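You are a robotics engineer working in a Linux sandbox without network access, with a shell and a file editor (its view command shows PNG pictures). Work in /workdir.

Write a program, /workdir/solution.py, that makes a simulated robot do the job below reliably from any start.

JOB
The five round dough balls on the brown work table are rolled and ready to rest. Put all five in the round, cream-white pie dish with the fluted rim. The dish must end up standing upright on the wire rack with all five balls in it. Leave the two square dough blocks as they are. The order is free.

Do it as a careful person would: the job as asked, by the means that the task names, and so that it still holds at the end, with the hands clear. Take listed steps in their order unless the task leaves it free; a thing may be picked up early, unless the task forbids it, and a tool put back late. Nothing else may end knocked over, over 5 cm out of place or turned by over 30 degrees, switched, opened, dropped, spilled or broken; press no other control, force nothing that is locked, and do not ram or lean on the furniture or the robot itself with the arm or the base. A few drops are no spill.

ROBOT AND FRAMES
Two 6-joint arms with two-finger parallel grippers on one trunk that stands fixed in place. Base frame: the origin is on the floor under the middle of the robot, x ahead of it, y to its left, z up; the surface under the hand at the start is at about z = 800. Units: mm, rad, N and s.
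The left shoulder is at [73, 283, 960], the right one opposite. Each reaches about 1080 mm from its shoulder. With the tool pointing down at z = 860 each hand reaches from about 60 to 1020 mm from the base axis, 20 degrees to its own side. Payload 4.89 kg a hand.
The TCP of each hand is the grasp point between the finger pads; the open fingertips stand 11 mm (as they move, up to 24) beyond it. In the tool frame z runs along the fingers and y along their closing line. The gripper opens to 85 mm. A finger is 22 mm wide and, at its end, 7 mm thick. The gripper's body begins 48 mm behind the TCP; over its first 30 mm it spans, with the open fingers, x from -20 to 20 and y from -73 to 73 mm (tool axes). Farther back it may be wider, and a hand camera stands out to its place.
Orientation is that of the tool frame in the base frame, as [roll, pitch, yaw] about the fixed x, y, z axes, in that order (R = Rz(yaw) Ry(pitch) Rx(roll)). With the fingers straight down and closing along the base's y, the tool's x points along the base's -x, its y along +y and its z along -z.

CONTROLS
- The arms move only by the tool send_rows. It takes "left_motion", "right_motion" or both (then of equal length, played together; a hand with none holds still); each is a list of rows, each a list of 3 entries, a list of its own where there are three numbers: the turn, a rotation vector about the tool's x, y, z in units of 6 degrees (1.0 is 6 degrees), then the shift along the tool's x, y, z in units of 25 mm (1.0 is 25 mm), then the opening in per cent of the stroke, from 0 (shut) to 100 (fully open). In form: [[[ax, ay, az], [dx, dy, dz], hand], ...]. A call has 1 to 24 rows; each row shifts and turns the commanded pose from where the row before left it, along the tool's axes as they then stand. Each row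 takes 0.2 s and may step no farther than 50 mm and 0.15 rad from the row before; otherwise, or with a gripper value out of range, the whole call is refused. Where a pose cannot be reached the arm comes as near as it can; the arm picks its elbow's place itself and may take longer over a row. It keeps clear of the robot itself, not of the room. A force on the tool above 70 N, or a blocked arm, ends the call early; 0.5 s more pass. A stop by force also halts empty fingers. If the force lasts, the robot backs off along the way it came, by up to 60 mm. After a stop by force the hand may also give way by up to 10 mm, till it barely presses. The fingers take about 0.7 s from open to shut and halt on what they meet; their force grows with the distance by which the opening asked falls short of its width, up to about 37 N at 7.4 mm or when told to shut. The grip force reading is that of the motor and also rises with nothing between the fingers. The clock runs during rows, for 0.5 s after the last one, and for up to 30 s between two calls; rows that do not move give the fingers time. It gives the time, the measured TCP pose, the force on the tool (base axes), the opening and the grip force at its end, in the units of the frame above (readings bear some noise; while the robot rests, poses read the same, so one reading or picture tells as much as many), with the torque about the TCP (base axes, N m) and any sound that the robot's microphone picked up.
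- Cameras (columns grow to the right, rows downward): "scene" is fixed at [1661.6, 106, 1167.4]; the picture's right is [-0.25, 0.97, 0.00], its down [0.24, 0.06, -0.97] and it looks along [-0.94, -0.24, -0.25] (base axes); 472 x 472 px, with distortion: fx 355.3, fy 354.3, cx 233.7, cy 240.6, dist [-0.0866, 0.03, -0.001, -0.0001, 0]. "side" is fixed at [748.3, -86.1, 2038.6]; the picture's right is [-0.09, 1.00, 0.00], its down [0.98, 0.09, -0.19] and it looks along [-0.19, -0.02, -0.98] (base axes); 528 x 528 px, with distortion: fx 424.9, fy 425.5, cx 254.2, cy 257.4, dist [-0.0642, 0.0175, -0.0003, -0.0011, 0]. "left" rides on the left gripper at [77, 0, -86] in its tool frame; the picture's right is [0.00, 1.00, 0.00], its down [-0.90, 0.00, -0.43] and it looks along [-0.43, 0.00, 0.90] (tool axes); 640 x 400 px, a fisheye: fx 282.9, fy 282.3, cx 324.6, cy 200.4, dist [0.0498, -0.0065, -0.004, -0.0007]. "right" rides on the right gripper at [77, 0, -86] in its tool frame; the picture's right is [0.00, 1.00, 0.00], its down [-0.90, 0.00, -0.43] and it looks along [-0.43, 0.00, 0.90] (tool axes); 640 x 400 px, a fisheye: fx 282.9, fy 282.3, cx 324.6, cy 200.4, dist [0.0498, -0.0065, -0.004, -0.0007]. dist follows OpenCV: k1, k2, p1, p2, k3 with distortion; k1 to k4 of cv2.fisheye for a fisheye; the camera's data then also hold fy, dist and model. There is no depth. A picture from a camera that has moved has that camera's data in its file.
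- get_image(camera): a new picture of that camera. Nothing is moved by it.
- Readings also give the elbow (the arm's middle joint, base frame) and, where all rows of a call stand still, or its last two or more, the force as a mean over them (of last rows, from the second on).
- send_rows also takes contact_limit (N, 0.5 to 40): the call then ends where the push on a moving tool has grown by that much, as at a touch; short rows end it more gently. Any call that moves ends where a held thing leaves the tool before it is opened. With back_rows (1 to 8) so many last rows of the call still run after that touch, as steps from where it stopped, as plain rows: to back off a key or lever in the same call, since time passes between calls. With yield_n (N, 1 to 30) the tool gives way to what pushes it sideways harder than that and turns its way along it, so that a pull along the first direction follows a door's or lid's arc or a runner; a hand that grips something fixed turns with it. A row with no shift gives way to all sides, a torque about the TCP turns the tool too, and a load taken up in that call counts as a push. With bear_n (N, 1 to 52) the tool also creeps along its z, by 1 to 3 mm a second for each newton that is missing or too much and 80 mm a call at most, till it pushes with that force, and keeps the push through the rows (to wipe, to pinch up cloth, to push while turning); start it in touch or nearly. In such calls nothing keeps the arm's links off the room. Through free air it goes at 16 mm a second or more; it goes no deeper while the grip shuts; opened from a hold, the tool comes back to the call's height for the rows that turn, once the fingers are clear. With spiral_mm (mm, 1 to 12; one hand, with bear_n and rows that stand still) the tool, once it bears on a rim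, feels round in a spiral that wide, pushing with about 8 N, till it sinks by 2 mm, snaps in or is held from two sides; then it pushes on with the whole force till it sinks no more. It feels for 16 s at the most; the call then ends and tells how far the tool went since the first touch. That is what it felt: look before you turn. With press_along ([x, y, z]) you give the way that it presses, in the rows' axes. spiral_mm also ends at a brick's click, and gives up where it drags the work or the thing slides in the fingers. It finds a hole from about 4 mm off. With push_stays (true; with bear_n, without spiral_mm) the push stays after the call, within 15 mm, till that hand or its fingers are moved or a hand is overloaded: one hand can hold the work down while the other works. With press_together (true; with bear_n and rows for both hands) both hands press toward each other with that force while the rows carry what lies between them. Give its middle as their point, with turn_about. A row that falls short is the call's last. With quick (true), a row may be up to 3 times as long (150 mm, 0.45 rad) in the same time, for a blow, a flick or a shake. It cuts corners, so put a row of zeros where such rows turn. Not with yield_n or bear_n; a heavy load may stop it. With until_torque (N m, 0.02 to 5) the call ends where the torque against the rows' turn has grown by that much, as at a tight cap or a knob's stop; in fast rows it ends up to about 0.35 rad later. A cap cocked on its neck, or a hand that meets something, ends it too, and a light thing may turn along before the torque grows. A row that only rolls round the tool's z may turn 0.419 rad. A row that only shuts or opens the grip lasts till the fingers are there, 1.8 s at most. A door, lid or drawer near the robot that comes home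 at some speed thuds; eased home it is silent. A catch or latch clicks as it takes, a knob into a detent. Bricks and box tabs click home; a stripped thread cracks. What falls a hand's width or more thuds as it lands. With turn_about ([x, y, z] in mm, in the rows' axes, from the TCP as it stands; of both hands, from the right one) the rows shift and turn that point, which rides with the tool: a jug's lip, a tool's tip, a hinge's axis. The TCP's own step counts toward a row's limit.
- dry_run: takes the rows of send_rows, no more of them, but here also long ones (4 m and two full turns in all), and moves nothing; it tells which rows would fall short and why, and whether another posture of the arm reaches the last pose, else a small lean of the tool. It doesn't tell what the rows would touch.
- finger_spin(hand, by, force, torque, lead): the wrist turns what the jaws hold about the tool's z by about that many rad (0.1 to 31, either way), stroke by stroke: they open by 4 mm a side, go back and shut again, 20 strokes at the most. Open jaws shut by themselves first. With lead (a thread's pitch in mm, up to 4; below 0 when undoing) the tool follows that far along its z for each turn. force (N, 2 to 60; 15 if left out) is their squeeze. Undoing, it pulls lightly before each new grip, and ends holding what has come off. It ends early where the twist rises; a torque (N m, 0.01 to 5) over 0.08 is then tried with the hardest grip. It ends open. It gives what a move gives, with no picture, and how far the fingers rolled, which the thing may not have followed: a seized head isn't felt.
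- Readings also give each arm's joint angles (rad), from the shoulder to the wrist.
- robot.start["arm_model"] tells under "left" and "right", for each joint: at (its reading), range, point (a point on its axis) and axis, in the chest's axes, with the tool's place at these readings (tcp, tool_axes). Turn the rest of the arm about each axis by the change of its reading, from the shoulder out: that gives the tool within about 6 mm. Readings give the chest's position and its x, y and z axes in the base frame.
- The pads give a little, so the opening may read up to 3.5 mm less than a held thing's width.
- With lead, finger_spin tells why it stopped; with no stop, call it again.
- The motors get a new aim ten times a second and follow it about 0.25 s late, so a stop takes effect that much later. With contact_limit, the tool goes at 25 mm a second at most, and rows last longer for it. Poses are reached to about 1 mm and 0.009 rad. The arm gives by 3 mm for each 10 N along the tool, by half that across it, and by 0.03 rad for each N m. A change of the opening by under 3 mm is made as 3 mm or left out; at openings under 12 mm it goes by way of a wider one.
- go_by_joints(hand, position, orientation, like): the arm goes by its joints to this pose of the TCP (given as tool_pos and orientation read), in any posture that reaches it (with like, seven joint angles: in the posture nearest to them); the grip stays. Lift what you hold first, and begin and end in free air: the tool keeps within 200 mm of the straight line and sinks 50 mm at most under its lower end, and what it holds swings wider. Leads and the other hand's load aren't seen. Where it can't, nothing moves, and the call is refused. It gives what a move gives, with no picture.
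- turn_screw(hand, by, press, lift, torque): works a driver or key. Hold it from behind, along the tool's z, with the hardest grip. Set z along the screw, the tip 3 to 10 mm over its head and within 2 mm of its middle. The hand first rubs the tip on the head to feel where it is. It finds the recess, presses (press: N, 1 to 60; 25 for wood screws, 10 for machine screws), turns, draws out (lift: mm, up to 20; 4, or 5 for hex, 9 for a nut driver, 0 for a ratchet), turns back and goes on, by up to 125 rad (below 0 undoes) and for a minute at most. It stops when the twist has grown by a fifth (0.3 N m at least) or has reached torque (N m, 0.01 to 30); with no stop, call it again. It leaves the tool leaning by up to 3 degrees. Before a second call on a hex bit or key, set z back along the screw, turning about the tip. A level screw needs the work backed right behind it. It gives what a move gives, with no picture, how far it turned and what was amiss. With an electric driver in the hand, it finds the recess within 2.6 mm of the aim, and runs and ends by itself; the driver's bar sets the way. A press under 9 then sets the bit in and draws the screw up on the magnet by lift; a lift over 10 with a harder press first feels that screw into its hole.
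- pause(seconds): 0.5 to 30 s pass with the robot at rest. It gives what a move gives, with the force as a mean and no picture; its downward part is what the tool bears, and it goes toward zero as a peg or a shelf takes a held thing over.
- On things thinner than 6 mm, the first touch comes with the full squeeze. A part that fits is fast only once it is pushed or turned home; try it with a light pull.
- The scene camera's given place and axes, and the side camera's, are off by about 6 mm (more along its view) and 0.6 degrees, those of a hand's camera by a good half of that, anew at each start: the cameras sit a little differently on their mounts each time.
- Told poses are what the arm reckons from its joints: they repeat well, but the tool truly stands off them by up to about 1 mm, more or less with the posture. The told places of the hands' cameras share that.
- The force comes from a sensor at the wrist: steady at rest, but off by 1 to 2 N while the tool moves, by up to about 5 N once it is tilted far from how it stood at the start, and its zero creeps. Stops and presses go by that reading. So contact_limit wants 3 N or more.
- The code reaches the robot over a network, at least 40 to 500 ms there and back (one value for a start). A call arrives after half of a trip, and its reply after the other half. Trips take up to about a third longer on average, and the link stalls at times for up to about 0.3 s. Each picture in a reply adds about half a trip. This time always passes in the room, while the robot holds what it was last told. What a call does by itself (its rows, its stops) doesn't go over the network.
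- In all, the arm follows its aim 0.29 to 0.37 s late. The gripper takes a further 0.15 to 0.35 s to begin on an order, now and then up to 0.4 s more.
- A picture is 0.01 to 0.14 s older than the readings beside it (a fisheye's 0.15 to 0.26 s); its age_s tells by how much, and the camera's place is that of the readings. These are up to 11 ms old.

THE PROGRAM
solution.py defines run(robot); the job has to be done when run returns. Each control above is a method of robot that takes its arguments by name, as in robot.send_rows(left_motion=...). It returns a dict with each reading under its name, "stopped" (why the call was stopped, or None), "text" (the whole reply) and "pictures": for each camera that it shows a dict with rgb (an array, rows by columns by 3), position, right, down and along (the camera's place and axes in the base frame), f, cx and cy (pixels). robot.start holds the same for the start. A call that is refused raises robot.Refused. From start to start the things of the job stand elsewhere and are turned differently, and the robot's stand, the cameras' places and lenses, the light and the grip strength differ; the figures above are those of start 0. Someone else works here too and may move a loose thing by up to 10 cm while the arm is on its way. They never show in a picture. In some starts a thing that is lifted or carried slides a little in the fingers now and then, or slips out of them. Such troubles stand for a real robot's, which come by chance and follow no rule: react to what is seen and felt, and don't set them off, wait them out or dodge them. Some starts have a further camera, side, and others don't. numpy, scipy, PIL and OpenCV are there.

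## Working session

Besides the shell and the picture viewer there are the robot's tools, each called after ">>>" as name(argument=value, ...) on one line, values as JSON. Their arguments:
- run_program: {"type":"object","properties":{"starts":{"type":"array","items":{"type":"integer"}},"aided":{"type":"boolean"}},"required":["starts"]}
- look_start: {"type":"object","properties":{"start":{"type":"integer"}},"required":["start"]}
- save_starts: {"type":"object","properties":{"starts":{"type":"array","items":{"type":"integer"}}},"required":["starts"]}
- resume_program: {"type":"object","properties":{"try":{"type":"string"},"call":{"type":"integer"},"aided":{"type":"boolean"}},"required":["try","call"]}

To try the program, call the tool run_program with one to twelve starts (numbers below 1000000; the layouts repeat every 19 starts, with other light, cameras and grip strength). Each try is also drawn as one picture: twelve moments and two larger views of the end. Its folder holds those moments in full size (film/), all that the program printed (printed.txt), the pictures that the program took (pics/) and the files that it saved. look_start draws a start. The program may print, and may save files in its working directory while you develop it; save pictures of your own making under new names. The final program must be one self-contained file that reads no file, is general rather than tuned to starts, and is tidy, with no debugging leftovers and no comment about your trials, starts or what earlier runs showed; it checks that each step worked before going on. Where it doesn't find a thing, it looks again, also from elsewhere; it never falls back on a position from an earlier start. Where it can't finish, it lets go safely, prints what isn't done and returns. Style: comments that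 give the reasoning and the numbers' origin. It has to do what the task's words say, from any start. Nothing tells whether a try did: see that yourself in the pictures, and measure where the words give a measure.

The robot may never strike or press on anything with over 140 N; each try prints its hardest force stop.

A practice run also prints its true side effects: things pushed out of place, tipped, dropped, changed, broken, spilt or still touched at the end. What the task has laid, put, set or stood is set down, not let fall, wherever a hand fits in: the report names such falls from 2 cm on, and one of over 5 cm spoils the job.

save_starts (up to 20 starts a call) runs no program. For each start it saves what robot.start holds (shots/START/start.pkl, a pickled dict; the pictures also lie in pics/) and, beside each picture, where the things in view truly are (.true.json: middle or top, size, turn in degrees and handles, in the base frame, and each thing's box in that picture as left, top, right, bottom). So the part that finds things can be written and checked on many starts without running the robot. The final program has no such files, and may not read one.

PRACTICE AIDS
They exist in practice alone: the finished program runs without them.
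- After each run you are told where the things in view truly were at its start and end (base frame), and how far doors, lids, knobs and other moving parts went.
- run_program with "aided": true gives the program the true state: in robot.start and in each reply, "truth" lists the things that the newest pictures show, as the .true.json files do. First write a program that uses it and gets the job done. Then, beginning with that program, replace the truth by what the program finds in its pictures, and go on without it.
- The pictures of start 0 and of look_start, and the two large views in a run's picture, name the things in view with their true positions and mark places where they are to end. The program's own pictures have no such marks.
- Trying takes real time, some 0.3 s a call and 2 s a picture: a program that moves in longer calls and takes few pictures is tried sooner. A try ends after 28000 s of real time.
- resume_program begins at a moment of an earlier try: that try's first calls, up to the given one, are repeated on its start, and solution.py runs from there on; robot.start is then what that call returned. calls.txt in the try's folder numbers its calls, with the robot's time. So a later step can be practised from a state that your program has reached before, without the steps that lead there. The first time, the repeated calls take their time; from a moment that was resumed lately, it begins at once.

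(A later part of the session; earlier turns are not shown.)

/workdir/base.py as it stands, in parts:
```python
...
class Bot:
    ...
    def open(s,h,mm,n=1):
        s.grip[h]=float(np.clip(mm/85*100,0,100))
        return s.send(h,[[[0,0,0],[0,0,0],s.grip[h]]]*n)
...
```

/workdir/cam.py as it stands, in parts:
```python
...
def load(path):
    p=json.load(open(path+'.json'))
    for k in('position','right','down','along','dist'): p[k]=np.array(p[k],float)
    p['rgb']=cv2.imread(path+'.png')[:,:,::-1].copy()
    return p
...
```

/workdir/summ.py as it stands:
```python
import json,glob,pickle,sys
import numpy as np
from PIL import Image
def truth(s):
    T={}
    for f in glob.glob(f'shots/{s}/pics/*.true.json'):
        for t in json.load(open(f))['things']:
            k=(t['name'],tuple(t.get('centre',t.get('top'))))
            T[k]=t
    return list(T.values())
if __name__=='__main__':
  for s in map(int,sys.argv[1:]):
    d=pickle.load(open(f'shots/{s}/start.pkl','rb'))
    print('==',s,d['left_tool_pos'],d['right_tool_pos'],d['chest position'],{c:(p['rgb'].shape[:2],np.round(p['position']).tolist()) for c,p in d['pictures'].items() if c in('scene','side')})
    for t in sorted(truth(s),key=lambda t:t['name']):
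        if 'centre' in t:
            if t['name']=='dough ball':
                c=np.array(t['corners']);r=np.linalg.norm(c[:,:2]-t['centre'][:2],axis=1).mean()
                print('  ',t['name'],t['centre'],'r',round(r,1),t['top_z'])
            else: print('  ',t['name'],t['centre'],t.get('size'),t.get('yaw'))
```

View /workdir/v/a.png

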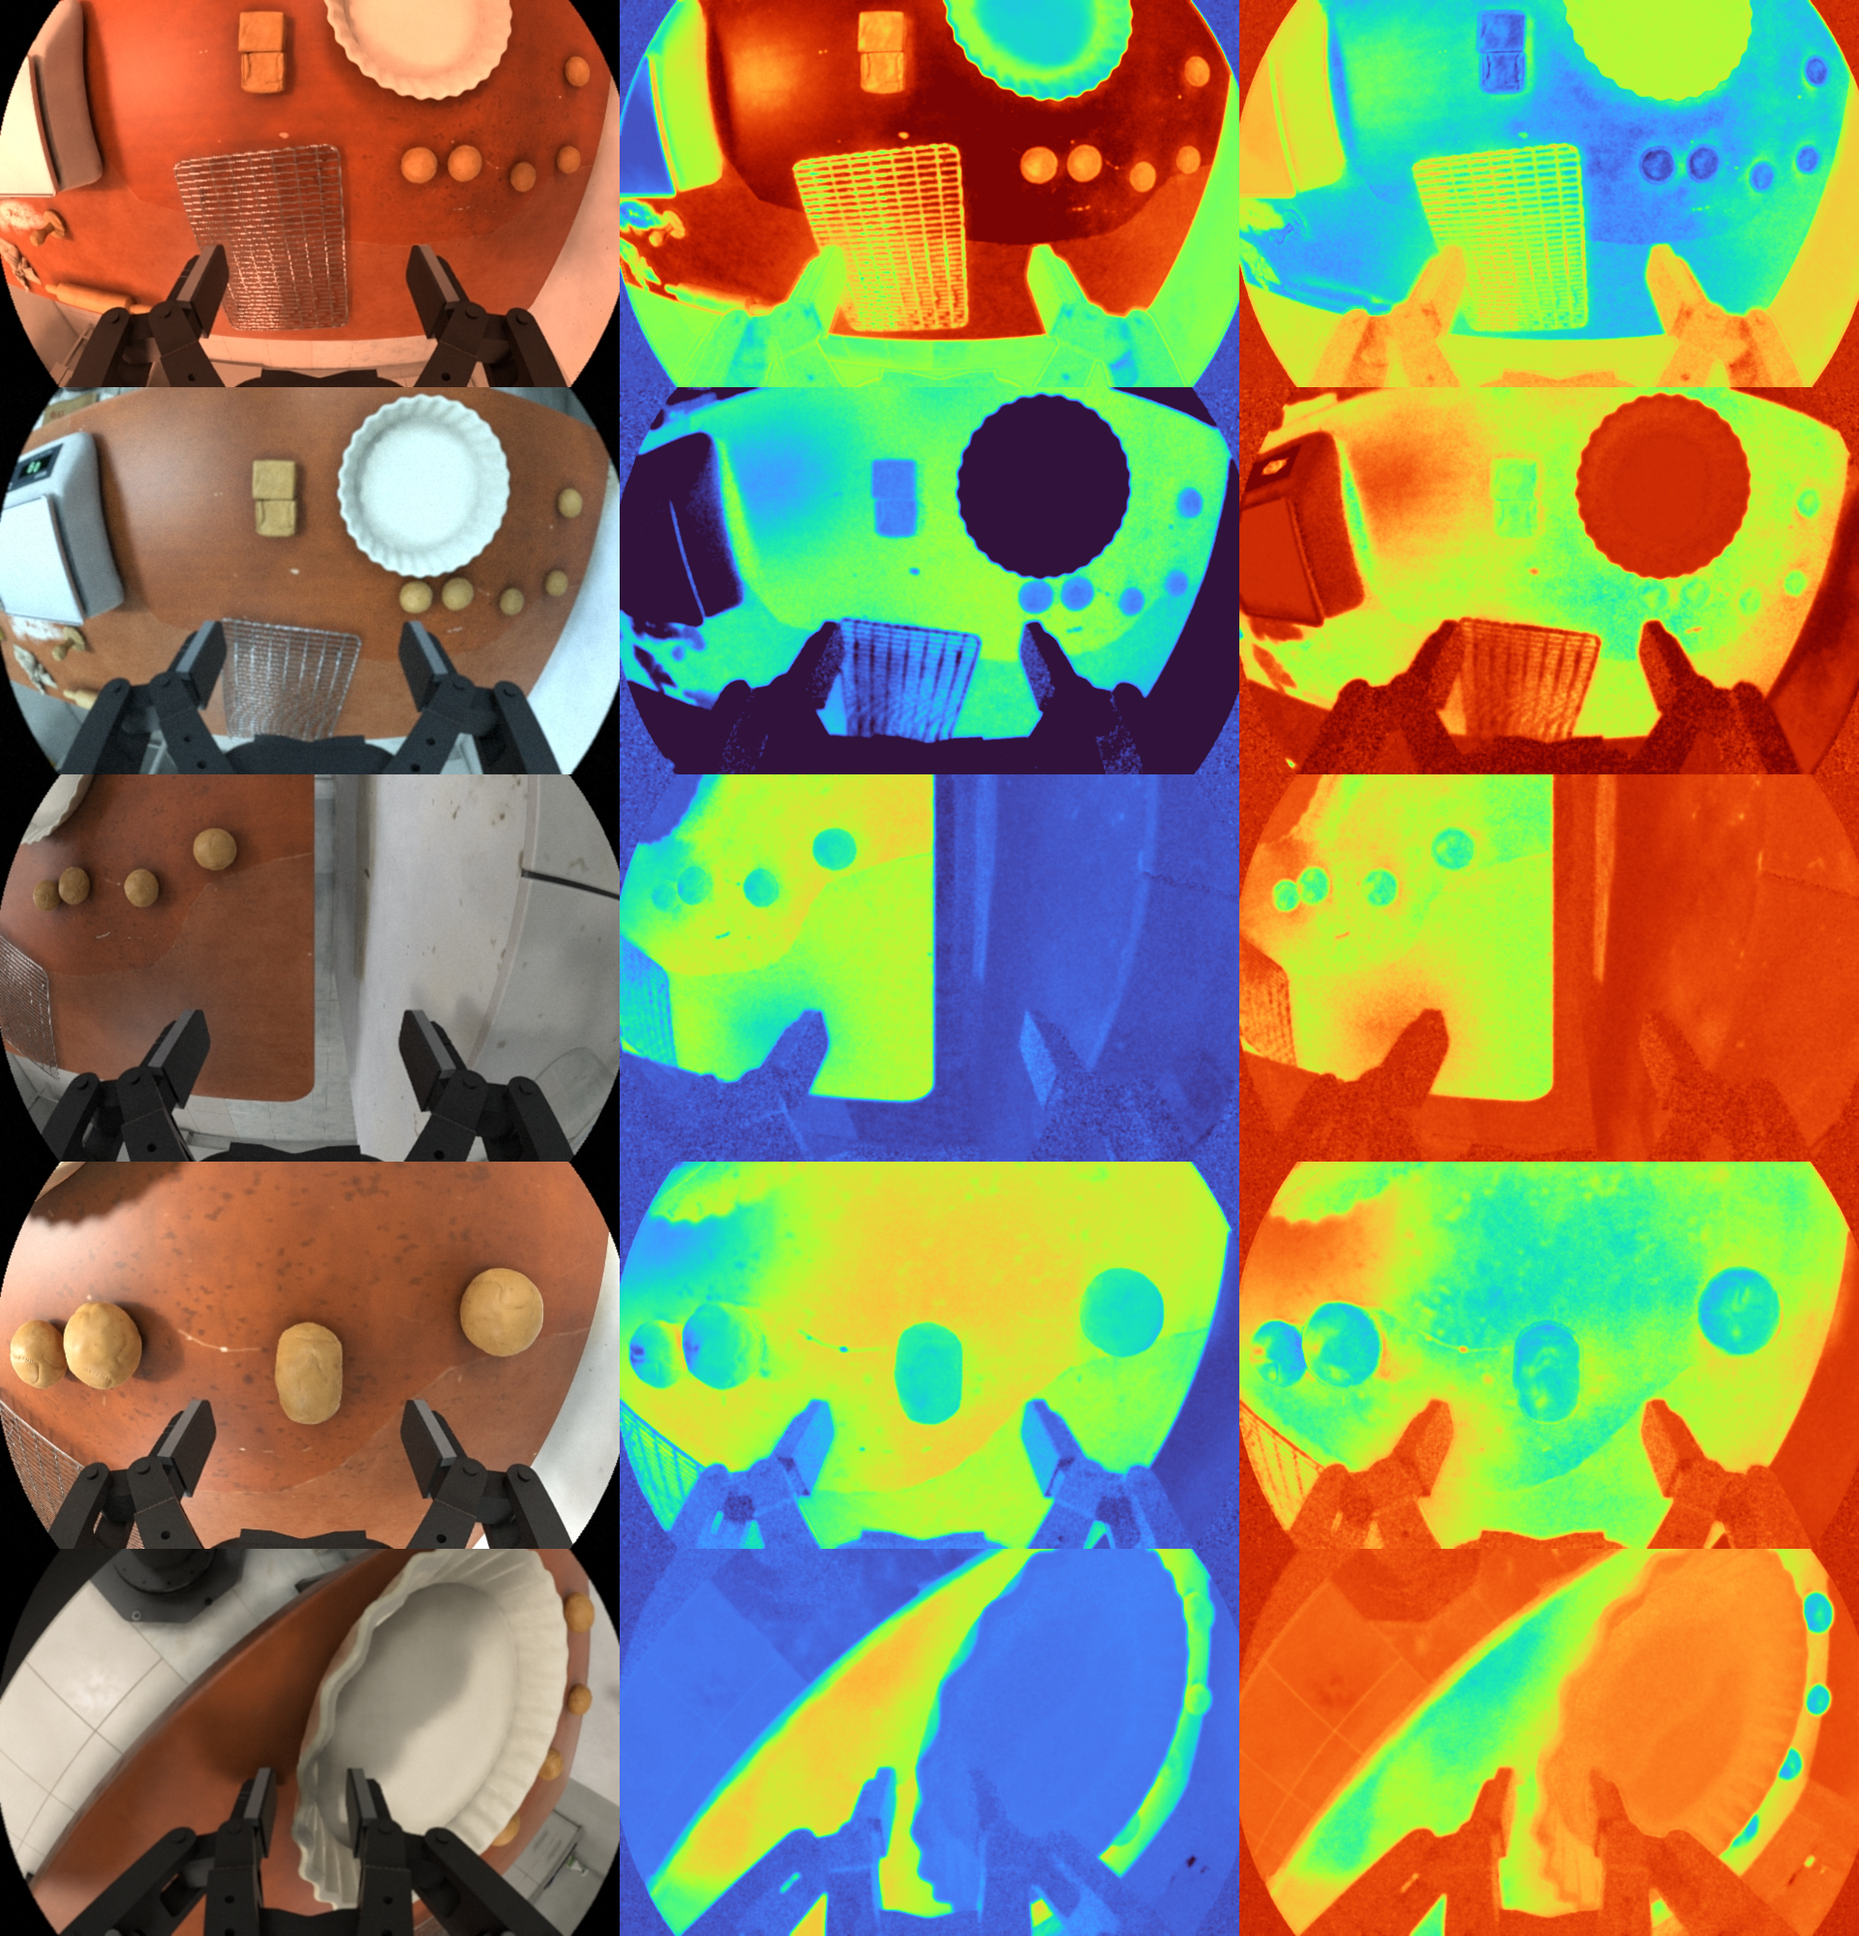

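```bash
mkdir -p /workdir/src && cd /workdir && cat > src/p0_head.py <<'E'
"""Put five dough balls into the pie dish and stand the dish on the wire rack.

The right hand sets the balls into the dish one by one. Then both hands carry the
dish by opposite sides of its wall: full, it weighs about 14 N at 0.12 m from the
rim, which is more torque than one pair of jaws is sure to hold.

Things are found with the hand cameras, and looked at again from close by just before
they are touched, since someone may have moved them. Lengths are in mm, angles in rad.
"""
from collections import namedtuple

import cv2
import numpy as np
from scipy import ndimage
from scipy.spatial.transform import Rotation

# The things. Heights are above what they stand on.
TABLE_Z = 800.0
BALLS = 5
BALL_MIDDLE = 19.0       # the balls are 50 to 57 wide and 37 to 41 high
BALL_TOP = 41.0
BALL_SQUAT = 0.78        # half height over radius
BLOCK_RADIUS = 38.0      # half the diagonal of a square block
DISH_HEIGHT = 45.0
DISH_FLOOR = 7.0
DISH_RIM = 126.0         # outer radius, midway between the crests and hollows of the flutes
DISH_FOOT = 104.0
DISH_FLAT = 96.0         # radius of the flat floor inside
WALL_TOP = 122.8         # radius of the middle of the wall at the rim
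WALL_LEAN = np.radians(30)
RACK_HEIGHT = 18.0
RACK_HALF = np.array([200.0, 130.0])

# The robot, from its description and arm_model.
HANDS = ("left", "right")
STROKE = 85.0
UP = np.array([0.0, 0.0, 1.0])
POINTING_DOWN = np.diag([-1.0, 1.0, -1.0])

Pose = namedtuple("Pose", "p R")
Ball = namedtuple("Ball", "centre radius width")
Rack = namedtuple("Rack", "xy yaw")


def turn(axis, angle):
    return Rotation.from_euler(axis, angle).as_matrix()


def heading(angle):
    """Level unit vectors for one angle or an array of them."""
    return np.stack([np.cos(angle), np.sin(angle), np.zeros_like(angle)], -1)


def at(xy, z):
    xy = np.asarray(xy, float)[..., :2]
    return np.concatenate([xy, np.full(xy.shape[:-1] + (1,), float(z))], -1)


def apart(a, b):
    """Distance on the table's plane."""
    return np.linalg.norm(np.asarray(a)[..., :2] - np.asarray(b)[..., :2], axis=-1)


def grid(*axes):
    return np.stack(np.meshgrid(*axes, indexing="ij"), -1)


def tip_reach(opening):
    """How far the fingertips stand beyond the TCP: they swing on 57 mm links, from 11 (open) to 24."""
    return np.sqrt(57.0 ** 2 - (opening / 2 - 5.5) ** 2) - 32.4

E
cat > src/p1_see.py <<'E'

# ---------------------------------------------------------------- seeing

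class Camera:
    """A picture with the geometry that maps points of the base frame into it."""

    def __init__(self, picture, shift=0.0):
        self.picture = picture
        self.position = np.asarray(picture["position"], float) + shift
        self.axes = np.array([picture["right"], picture["down"], picture["along"]], float)

    def project(self, points):
        x, y, z = np.moveaxis((points - self.position) @ self.axes.T, -1, 0)
        picture, k = self.picture, self.picture["dist"]
        if picture["model"] == "fisheye":
            off_axis = np.hypot(x, y) + 1e-9
            angle = np.minimum(np.arctan2(off_axis, z), 1.4)
            scale = angle * np.polyval([k[3], k[2], k[1], k[0], 1], angle ** 2) / off_axis
            a, b = x * scale, y * scale
        else:
            a, b = np.clip([x, y] / np.maximum(z, 1), -1.2, 1.2)
            r2 = a * a + b * b
            scale = np.polyval([k[4], k[1], k[0], 1], r2)
            a, b = (a * scale + 2 * k[2] * a * b + k[3] * (r2 + 2 * a * a),
                    b * scale + 2 * k[3] * a * b + k[2] * (r2 + 2 * b * b))
        return np.stack([picture["cx"] + picture["f"] * a, picture["cy"] + picture["fy"] * b], -1)

    def sample(self, layer, points):
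        """Values of a picture-sized layer where the points appear; 0 outside the picture."""
        pixels = self.project(points)
        return ndimage.map_coordinates(layer, [pixels[..., 1], pixels[..., 0]], order=1)

    def onto_level(self, point, z):
        """Where the line of sight through the point meets the height z."""
        ray = point - self.position
        return self.position + ray * (z - self.position[2]) / ray[2]


def mount_error(picture, tool, opening):
    """How far a hand camera sits off its told place (tool axes), from the pads in its picture.

    The pads are at known places in the tool frame. Their faces are darker than their grey
    sides and than the table, so the right shift puts every edge between dark and light.
    """
    half, tip, step = opening / 2, tip_reach(opening), 0.6
    heel = tip - 37.5
    edges = [  # from, to, step to the dark side, step to the light side
        ([11, half, heel + 2], [11, half, tip - 4], [-step, 0, 0], [0, step, 0]),
        ([-11, half, heel + 8], [-11, half, tip - 4], [step, 0, 0], [-step, 0, 0]),
        ([-8, half, tip], [8, half, tip], [0, 0, -step], [0, 0, step]),
        ([11, half + 1, heel], [11, half + 5, heel], [-step, 0, 0], [0, 0, step]),
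    ]
    dark, light = (np.vstack([(np.linspace(edge[0], edge[1], 14) + edge[side]) * [1, finger, 1]
                              for edge in edges for finger in (1, -1)]) for side in (2, 3))
    camera = Camera(picture)
    grey = cv2.GaussianBlur(np.log(picture["rgb"].mean(2) + 8), (0, 0), 1.0)
    best = np.zeros(3)
    for span in (np.arange(-12, 12.1, 1.0), np.arange(-1, 1.1, 0.2)):
        shifts = best + grid(span, span, span).reshape(-1, 1, 3)
        contrast = (camera.sample(grey, tool.p + (light - shifts) @ tool.R.T)
                    - camera.sample(grey, tool.p + (dark - shifts) @ tool.R.T))
        score = np.tanh(3 * contrast).mean(1)
        best = shifts[score.argmax(), 0]
    return best if score.max() > 0.45 else None


class View(Camera):
    """A hand camera's picture, sorted by colour into dough, white dish and table."""

    def __init__(self, picture, tool, opening, mount):
        super().__init__(picture, tool.R @ mount)
        self.tool = tool
        value = picture["rgb"].astype(np.float32) / 255
        linear = np.where(value < 0.04045, value / 12.92, ((value + 0.055) / 1.055) ** 2.4)
        gripper = self.gripper_mask(opening)
        rows, columns = np.indices(gripper.shape)
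        in_lens = np.hypot(columns - picture["cx"], rows - picture["cy"]) < 1.07 * picture["f"]
        self.seen = (in_lens & (cv2.dilate(gripper, np.ones((5, 5))) == 0)).astype(np.float32)

        # The gripper is a neutral dark grey, so it tells the colour cast.
        card = linear[in_lens & (cv2.erode(gripper, np.ones((15, 15))) > 0)]
        card = card[card.sum(1) <= np.percentile(card.sum(1), 70)].mean(0) + 1e-4
        red, green, blue = cv2.split(cv2.GaussianBlur(linear * (card[1] / card), (0, 0), 0.7))

        # In linear light, glare changes saturation but not hue. Hue (0 red, 1 yellow) is about
        # 0.16 for the table and 0.45 for dough; saturation is 0.8 for both and 0.2 for the dish.
        self.saturation = (red - blue) / (red + 0.004)
        hue = (green - blue) / (np.maximum(red - blue, 0) + 0.004)
        self.dough = np.clip(np.minimum((hue - 0.31) / 0.1, (self.saturation - 0.6) / 0.12), -1, 1)
        self.light = np.sqrt(blue / card[1])
        self.white = np.clip(np.minimum((0.62 - self.saturation) / 0.15, self.light - 1.6), -1, 1)

    def gripper_mask(self, opening):
        """The pixels that the hand's own fingers and palm cover."""
        half, tip = opening / 2, tip_reach(opening)
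        solids = [  # each is the hull of cuts: (half depth in x, from y, to y, z) in tool axes
            [(11, half, half + 7, tip), (11, half, half + 18, tip - 12), (11, half, half + 22, tip - 38)],
            [(19, half + 3, half + 32, tip - 39), (19, 8, 72, -68)],
            [(37, 0, 40, -62), (37, 0, 40, -80)],
            [(14, 0, 24, -47), (14, 0, 24, -62)],
        ]
        mask = np.zeros(self.picture["rgb"].shape[:2], np.uint8)
        for cuts in solids:
            corners = np.array([(x, y, z) for depth, inner, outer, z in cuts
                                for x in (-depth, depth) for y in np.linspace(inner, outer, 3)])
            for finger in (1, -1):
                pixels = self.project(self.tool.p + (corners * [1, finger, 1]) @ self.tool.R.T)
                cv2.fillConvexPoly(mask, cv2.convexHull(np.round(pixels).astype(np.int32)), 1)
        return mask

    def plan(self, z, step, *layers):
        """The layers as maps of the level z, over the part of the table that the hands reach."""
        points = at(grid(np.arange(100, 1250, step), np.arange(-800, 600, step)), z)
        pixels = self.project(points).astype(np.float32)
        maps = [cv2.remap(layer.astype(np.float32), pixels, None, cv2.INTER_LINEAR)
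                for layer in (self.seen, *layers)]
        # Beyond 65 degrees from the vertical a map is too smeared to use.
        steep = apart(points, self.position) < 2.15 * (self.position[2] - z)
        return points, (maps[0] > 0.99) & steep, *maps[1:]


def fit_circle(points, centre, radius, fixed=False):
    """Circle through 2D points, with outliers weighted down; gives centre, radius and residuals."""
    for scale in (4, 4, 3, 2, 2, 2, 2, 2):
        distance = np.linalg.norm(points - centre, axis=1)
        weight = 1 / (1 + ((distance - radius) / scale) ** 2)
        slope = np.c_[(points - centre) / distance[:, None], np.full(len(points), float(not fixed))]
        change = np.linalg.lstsq(slope * weight[:, None], (distance - radius) * weight, rcond=1e-3)[0]
        centre, radius = centre + change[:2], radius + change[2]
    return centre, radius, np.linalg.norm(points - centre, axis=1) - radius


def outline_ball(view, guess):
    """The ball whose middle is near the guess, from its outline; None if that isn't round.

    The outline is traced on a plane square to the line of sight. The result lies on that
    plane, and its width is measured along the line on which the fingers close.
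    """
    centre = np.array(guess, float)
    ways = heading(np.radians(np.arange(0, 360, 5)))[:, :2]
    radii = np.arange(8, 46, 0.5)
    for _ in range(3):
        sight = (centre - view.position) / np.linalg.norm(centre - view.position)
        across = np.cross(sight + [1e-6, 0, 0], UP)
        across /= np.linalg.norm(across)
        # Seen at a slant, a squat ball is an ellipse; shrinking one axis makes it a circle.
        axes = np.array([across, np.cross(sight, across)])
        axes[1] *= np.sqrt(sight[2] ** 2 + BALL_SQUAT ** 2 * (1 - sight[2] ** 2))
        points = centre + (ways[:, None] * radii[:, None]) @ axes
        seen = view.sample(view.seen, points) > 0.99
        dough = view.sample(view.dough, points)
        # The edge is the first lasting end of dough beyond 17 mm; highlights lie farther in.
        outside = (ndimage.uniform_filter1d(dough, 3) < 0) & (radii > 17)
        ends = (outside | ~seen).argmax(1)
        rays = np.arange(len(ways))
        found = outside[rays, ends] & seen[rays, ends] & (dough[rays, np.maximum(ends - 5, 0)] > 0)
        if found.mean() < 0.3:
            return None
        edge = ways[found] * (radii[ends[found], None] - 0.25)
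        middle, radius, residual = fit_circle(edge, np.zeros(2), np.median(radii[ends[found]]))
        centre = centre + middle @ axes
    # A block's corners stand 5 mm and more off any circle; a ball stays within about 2 mm.
    if not 21 < radius < 32 or np.mean(abs(residual) < 2.5) < 0.8:
        return None
    along_jaws = (edge - middle)[abs(residual) < 4] @ axes @ view.tool.R[:, 1]
    width = np.ptp(along_jaws) if min(along_jaws.max(), -along_jaws.min()) > 0.8 * radius else 2 * radius
    return Ball(centre, radius, width)


def find_dough(view, z=TABLE_Z):
    """The balls that lie on the level z, and the middles of other dough-coloured things."""
    step = 2.0
    points, seen, dough = view.plan(z + BALL_MIDDLE, step, view.dough)
    mask = ndimage.binary_fill_holes(ndimage.binary_opening(seen & (dough > 0)))
    depth = ndimage.gaussian_filter(ndimage.distance_transform_edt(mask) * step, 1)
    balls, others = [], []
    while depth.max() > 15:
        guess = points[np.unravel_index(depth.argmax(), depth.shape)]
        depth[apart(points, guess) < 36] = 0
        ball = outline_ball(view, guess)
        if ball is None:
            others.append(guess)
        elif all(apart(ball.centre, known.centre) > 30 for known in balls):
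            balls.append(ball._replace(centre=view.onto_level(ball.centre, z + BALL_MIDDLE)))
    return balls, others


def find_dish(view, z=TABLE_Z):
    """Middle of the foot of a dish that stands on the level z, or None."""
    step = 3.0
    points, seen, white = view.plan(z + DISH_HEIGHT, step, view.white)
    span = np.arange(-48, 49) * step
    radius = np.linalg.norm(grid(span, span), axis=-1) - DISH_RIM
    # White just inside the rim and not white just outside; balls cover neither ring.
    wall, outside = (-20 < radius) & (radius < -4), (4 < radius) & (radius < 16)
    kernel = (wall / wall.sum() - outside / outside.sum()) / 2
    match = cv2.filter2D(white * seen, -1, kernel, borderType=cv2.BORDER_CONSTANT)
    if match.max() < 0.3:
        return None
    centre = points[np.unravel_index(match.argmax(), match.shape)]
    ways = heading(np.radians(np.arange(0, 360, 2)))
    radii = DISH_RIM + np.arange(-12, 12, 0.5)
    for _ in range(2):
        points = centre + ways[:, None] * radii[:, None]
        light = view.sample(view.light, points)
        fall = -ndimage.gaussian_filter1d(light, 2, order=1)
        found = ((view.sample(view.seen, points).min(1) > 0.99)
                 & (view.sample(view.white, points[:, 6]) > 0) & (light[:, 6] > 1.3 * light[:, -4]))
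        if found.mean() < 0.3:
            return None
        edge = ways[found, :2] * radii[fall[found].argmax(1), None]
        middle, _, residual = fit_circle(edge, np.zeros(2), DISH_RIM, fixed=True)
        centre = centre + at(middle, 0)
    # The flutes are 2 mm either side of the circle.
    return at(centre, z) if np.sum(abs(residual) < 4) > 0.3 * len(ways) and np.median(abs(residual)) < 3 else None


def find_rack(view):
    """The rack, from its wires: thin grey lines on the saturated table. None if not seen."""
    step = 2.0
    points, seen, saturation = view.plan(TABLE_Z + RACK_HEIGHT - 2, step, view.saturation)
    background = cv2.morphologyEx(saturation, cv2.MORPH_CLOSE, np.ones((7, 7)))
    # Wires say nothing over the grey floor, nor where the dish or the fingers hide them.
    telling = ndimage.binary_erosion(seen, iterations=3) & (background > 0.55)
    wire = np.clip((background - saturation - 0.04) / 0.08, 0, 1) * telling
    vote = (np.minimum(4 * cv2.blur(wire, (9, 9)), 1) * 2 - 1) * telling

    # Coarse: the 400 x 260 rectangle that holds most wire, tried at every 4 degrees.
    coarse = cv2.resize(vote.astype(np.float32), None, fx=0.25, fy=0.25, interpolation=cv2.INTER_AREA)
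    span = np.arange(-31, 32) * 4 * step
    best = (0, None)
    for yaw in np.radians(np.arange(0, 180, 4)):
        inside = (abs(grid(span, span) @ turn("z", yaw)[:2, :2]) < RACK_HALF).all(-1)
        match = cv2.filter2D(coarse, -1, inside / inside.sum(), borderType=cv2.BORDER_CONSTANT)
        if match.max() > best[0]:
            index = np.array(np.unravel_index(match.argmax(), match.shape))
            best = (match.max(), np.r_[points[0, 0, :2] + (4 * index + 1.5) * step, yaw])
    if best[0] < 0.25:
        return None

    # Fine: the frame is a wire with bare table outside it.
    def frame(margin):
        a, b = RACK_HALF + margin
        long, short = np.linspace(-180, 180, 37), np.linspace(-110, 110, 23)
        return np.array([[[x, y] for y in (-b, b) for x in long] + [[x, y] for x in (-a, a) for y in short]])

    rings = np.vstack([frame(margin) for margin in (-2, 6, 11, 16)])
    place = best[1]
    for reach, spread in ((24, 0.07), (4, 0.012)):
        shifts = place[:2] + grid(*[np.linspace(-reach, reach, 13)] * 2).reshape(-1, 2)
        blurred = cv2.GaussianBlur(wire, (0, 0), 0.5 + reach / 24)
        trials = []
        for yaw in place[2] + np.linspace(-spread, spread, 9):
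            cells = (shifts[:, None, None] + rings @ turn("z", yaw)[:2, :2].T - points[0, 0, :2]) / step
            values = ndimage.map_coordinates(blurred, np.moveaxis(cells, -1, 0), order=1).mean(2)
            score = values[:, 0] - values[:, 1:].mean(1)
            trials.append((score.max(), *shifts[score.argmax()], yaw))
        score, *place = max(trials)
    return Rack(np.array(place[:2]), place[2]) if score > 0.25 else None

E
cat > tsee.py <<'E'
import pickle,sys,time
from summ import truth
exec(open('src/p0_head.py').read()+open('src/p1_see.py').read())
def sview(s,h):
    d=pickle.load(open(f'shots/{s}/start.pkl','rb')); p=d['pictures'][h]
    tool=Pose(np.array(d[h+'_tool_pos']),Rotation.from_euler('xyz',d[h+'_orientation']).as_matrix())
    return View(p,tool,d[h+'_opening'],mount_error(p,tool,d[h+'_opening']))
def panel(v):
    im=v.picture['rgb'][:,:,::-1].copy()
    im[v.seen<.5]=im[v.seen<.5]//2+np.array([0,70,0],np.uint8)
    f=lambda a,lo,hi:cv2.applyColorMap(np.clip((a-lo)/(hi-lo)*255,0,255).astype(np.uint8),cv2.COLORMAP_TURBO)
    return np.hstack([im,f(v.dough,-1,1),f(v.white,-1,1)])
if __name__=='__main__':
    cv2.imwrite('v/a.png',np.vstack([panel(sview(s,h)) for s,h in((1,'right'),(31,'right'),(9,'left'),(16,'right'))]))
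    E=[];D=[]
    for s in range(39):
        T=truth(s); B=np.array([t['centre'] for t in T if t['name']=='dough ball'])
        dish=[t for t in T if t['name']=='pie dish' and 'centre' in t][0]; rack=[t for t in T if t['name']=='rack'][0]
        for h in HANDS:
            v=sview(s,h); t0=time.time()
            balls,others=find_dough(v); d=find_dish(v); r=find_rack(v)
            es=[]
            for b in balls:
                i=apart(B,b.centre).argmin(); es.append(round(apart(B[i],b.centre),1)); E.append(np.r_[(b.centre-B[i])[:2],h=='left',b.radius,apart(b.centre,v.position)])
            if d is not None: D.append((d-dish['centre'])[:2])
            print(s,h,'balls',*es,'others',len(others),'dish',None if d is None else np.round((d-dish['centre'])[:2],1),'rack',r and (np.round(r.xy-rack['top'][:2]).tolist(),round((np.degrees(r.yaw)-rack['yaw']+90)%180-90)),round(time.time()-t0,1))
    E=np.array(E); n=E[:,4]<200; print(np.median(E[n],0),np.std(E[n],0),np.mean(D,0),np.std(D,0))
E
python3 tsee.py
```

```text
0 left balls 4.5 5.2 3.2 4.1 2.6 others 0 dish None rack None 0.2
0 right balls 6.7 6.2 5.1 8.7 8.6 others 4 dish [-0.2 -1.4] rack ([-9.0, -6.0], 0) 0.3
1 left balls 2.8 2.8 2.3 1.2 others 0 dish None rack None 0.3
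1 right balls 2.0 1.1 4.0 3.3 3.7 others 5 dish [5.2 1.7] rack ([1.0, 0.0], -1) 0.3
2 left balls 3.2 1.4 3.0 1.9 2.5 others 0 dish None rack None 0.2
2 right balls 4.6 4.2 9.0 12.5 others 3 dish [ 2.4 -3. ] rack ([0.0, -0.0], 0) 0.3
3 left balls 2.0 2.1 2.4 1.9 others 0 dish None rack None 0.2
3 right balls 3.1 2.5 6.7 6.0 5.5 others 3 dish [ 3.3 -1.4] rack ([0.0, -2.0], 0) 0.3
4 left balls 2.0 2.6 2.4 0.6 2.5 others 1 dish [2.6 0.3] rack None 0.2
4 right balls 2.0 1.8 3.8 4.7 others 3 dish [ 2.4 -1.5] rack ([-1.0, 1.0], 0) 0.3
5 left balls 3.6 4.4 2.4 2.7 0.5 others 0 dish [-0.  -1.7] rack None 0.2
5 right balls 1.5 0.6 3.9 4.7 others 3 dish [3.6 2.9] rack ([-1.0, -0.0], -1) 0.3
6 left balls 3.0 2.6 3.1 2.5 0.2 others 0 dish [1.  0.8] rack None 0.2
6 right balls 4.6 4.0 10.6 8.8 others 1 dish [ 3.  -2.6] rack ([-0.0, -2.0], 0) 0.3
7 left balls 3.1 1.4 3.6 2.4 1.7 others 0 dish [0.6 3.3] rack None 0.2
7 right balls 2.2 4.9 4.9 1.8 4.5 others 2 dish [ 3.5 -0.5] rack None 0.3
8 left balls 5.7 2.0 4.2 0.9 3.3 others 1 dish [-0.5  4. ] rack None 0.2
8 right balls 6.6 5.3 10.8 others 2 dish None rack ([0.0, -3.0], 0) 0.3
9 left balls 3.2 4.6 1.6 2.3 others 0 dish None rack None 0.2
9 right balls 2.0 2.2 4.0 others 2 dish None rack ([-1.0, -2.0], 0) 0.3
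10 left balls 0.8 0.3 1.4 0.5 1.5 others 0 dish None rack None 0.2
10 right balls 4.8 4.1 9.5 8.2 others 2 dish [ 1.1 -2.2] rack ([-1.0, 1.0], 0) 0.3
11 left balls 2.0 2.0 1.6 1.9 others 0 dish None rack None 0.2
11 right balls 5.0 4.4 10.7 9.1 others 4 dish [ 1.3 -1.5] rack ([-2.0, -2.0], 0) 0.3
12 left balls 0.7 1.4 1.1 0.8 others 0 dish [2.8 0.8] rack None 0.2
12 right balls 6.2 5.0 7.4 10.1 9.1 others 3 dish [ 0.3 -2.6] rack None 0.3
13 left balls 4.5 4.7 4.1 2.8 4.1 others 2 dish [ 5.8 -3.3] rack None 0.2
13 right balls 4.5 4.1 4.7 6.8 6.7 others 3 dish [ 1.6 -1.2] rack ([-7.0, -4.0], 0) 0.3
14 left balls 2.9 1.1 1.6 others 1 dish None rack None 0.2
14 right balls 5.2 4.8 6.2 8.3 7.8 others 3 dish [ 0.5 -1.9] rack ([68.0, 66.0], -90) 0.3
15 left balls 3.9 4.4 3.7 1.1 2.9 others 0 dish None rack None 0.2
15 right balls 8.3 6.8 11.8 14.6 12.2 others 2 dish [ 0.2 -5.6] rack ([0.0, -4.0], 0) 0.3
16 left balls 1.9 3.3 1.2 0.8 others 0 dish None rack None 0.2
16 right balls 5.3 4.4 9.6 11.3 9.2 others 2 dish [ 3.1 -2.2] rack ([-0.0, -3.0], 0) 0.3
17 left balls 2.8 3.2 0.7 1.6 1.5 others 0 dish None rack None 0.2
17 right balls 3.6 3.6 4.7 3.0 5.3 others 2 dish [1.2 0.7] rack ([-4.0, 0.0], 0) 0.3
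18 left balls 3.0 3.9 1.4 4.4 2.1 others 2 dish [0.9 0.5] rack None 0.2
18 right balls 2.1 2.0 4.6 4.9 others 3 dish [ 3.2 -0.4] rack ([-0.0, 0.0], 0) 0.3
19 left balls 2.2 3.1 1.1 0.7 others 0 dish None rack None 0.2
19 right balls 3.3 2.2 5.4 6.1 5.4 others 3 dish [5.8 1.1] rack ([0.0, -4.0], -1) 0.3
20 left balls 1.7 2.8 0.7 1.4 others 0 dish None rack None 0.2
20 right balls 2.4 2.1 2.1 2.8 3.6 others 2 dish [ 2.3 -0.1] rack None 0.2
21 left balls 3.3 2.9 2.5 1.0 2.9 others 1 dish [ 1.9 -0.1] rack None 0.2
21 right balls 2.6 2.2 5.4 others 3 dish None rack ([0.0, -0.0], 0) 0.3
22 left balls 2.7 2.5 2.4 1.2 1.9 others 2 dish [1.3 0.2] rack None 0.2
22 right balls 3.3 3.0 4.7 6.0 5.8 others 3 dish [ 1.7 -1.1] rack ([-1.0, -0.0], 0) 0.3
23 left balls 2.8 2.2 2.0 0.6 others 0 dish [1.1 2.1] rack None 0.2
23 right balls 6.7 6.0 13.7 11.9 others 3 dish [ 1.6 -4.1] rack None 0.2
24 left balls 6.0 6.7 5.4 2.7 others 0 dish None rack None 0.2
24 right balls 3.0 2.4 6.7 5.9 others 2 dish [ 2.3 -1.5] rack ([-1.0, 0.0], 0) 0.3
25 left balls 3.8 6.5 1.7 1.1 2.6 others 0 dish None rack None 0.2
25 right balls 5.6 4.5 9.7 10.8 9.3 others 2 dish [ 3.2 -3.1] rack None 0.2
26 left balls 1.3 0.8 1.1 1.1 others 0 dish None rack None 0.2
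26 right balls 5.1 4.0 9.5 others 2 dish [ 5.5 -3.1] rack ([3.0, -3.0], 0) 0.3
27 left balls 1.3 2.0 1.7 0.1 others 0 dish None rack None 0.2
27 right balls 4.9 3.9 7.3 8.5 7.8 others 3 dish [ 3.1 -2.1] rack ([-1.0, -5.0], 0) 0.3
28 left balls 3.6 2.2 2.1 others 1 dish None rack None 0.2
28 right balls 4.0 3.0 6.7 6.3 5.5 others 3 dish [ 6.4 -0.3] rack ([3.0, -2.0], 0) 0.4
29 left balls 3.8 6.2 3.2 3.4 2.1 others 0 dish None rack None 0.2
29 right balls 2.5 2.1 6.0 5.3 others 3 dish [ 2.8 -1.4] rack ([1.0, 0.0], 0) 0.3
30 left balls 2.8 3.5 0.5 2.0 others 0 dish None rack None 0.2
30 right balls 5.0 3.7 9.2 13.3 others 0 dish None rack ([-0.0, -2.0], 0) 0.3
31 left balls 7.2 8.7 2.6 2.2 others 0 dish None rack None 0.2
31 right balls 1.0 0.8 4.6 4.7 2.7 others 4 dish [ 1.5 -0.4] rack None 0.3
32 left balls 2.8 0.7 3.1 1.8 2.5 others 0 dish None rack None 0.2
32 right balls 3.2 2.7 4.5 5.3 5.4 others 3 dish [ 3.1 -0.9] rack ([-2.0, -2.0], 0) 0.3
33 left balls 0.9 0.2 1.7 1.3 1.2 others 0 dish [ 3.5 -1.2] rack None 0.3
33 right balls 2.7 2.2 7.9 6.4 others 3 dish [ 3.  -1.1] rack ([72.0, 70.0], -89) 0.3
34 left balls 4.6 4.6 3.2 3.0 4.6 others 0 dish None rack None 0.2
34 right balls 1.8 1.7 2.4 3.5 3.4 others 2 dish [2.9 0.7] rack ([1.0, 2.0], 0) 0.3
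35 left balls 2.9 3.4 2.6 0.4 others 0 dish None rack None 0.2
35 right balls 0.2 1.0 2.8 others 1 dish None rack ([1.0, 1.0], 0) 0.3
36 left balls 6.6 7.0 5.6 5.7 3.9 others 1 dish [ 5.6 -5.7] rack None 0.3
36 right balls 2.6 2.2 5.0 4.8 3.8 others 3 dish [ 2.5 -0.6] rack ([-1.0, -2.0], 1) 0.3
37 left balls 3.0 4.1 2.2 1.7 3.1 others 0 dish None rack ([-79.0, -57.0], -90) 0.3
37 right balls 3.7 2.9 4.9 5.8 5.7 others 3 dish [ 1.9 -1.7] rack ([-0.0, -2.0], 0) 0.3
38 left balls 0.2 0.6 2.2 others 1 dish None rack None 0.2
38 right balls 2.4 1.7 5.5 4.5 others 4 dish [ 4.7 -0.5] rack ([1.0, -0.0], 0) 0.3
[ 1.08507067e-01 -9.50020433e-01  1.00000000e+00  2.64147904e+01
  1.32314383e+02] [ 1.66036301  1.60071897  0.3967019   0.8530543  53.83539543] [ 2.47885256 -0.91536119] [1.68094308 1.98274513]
```

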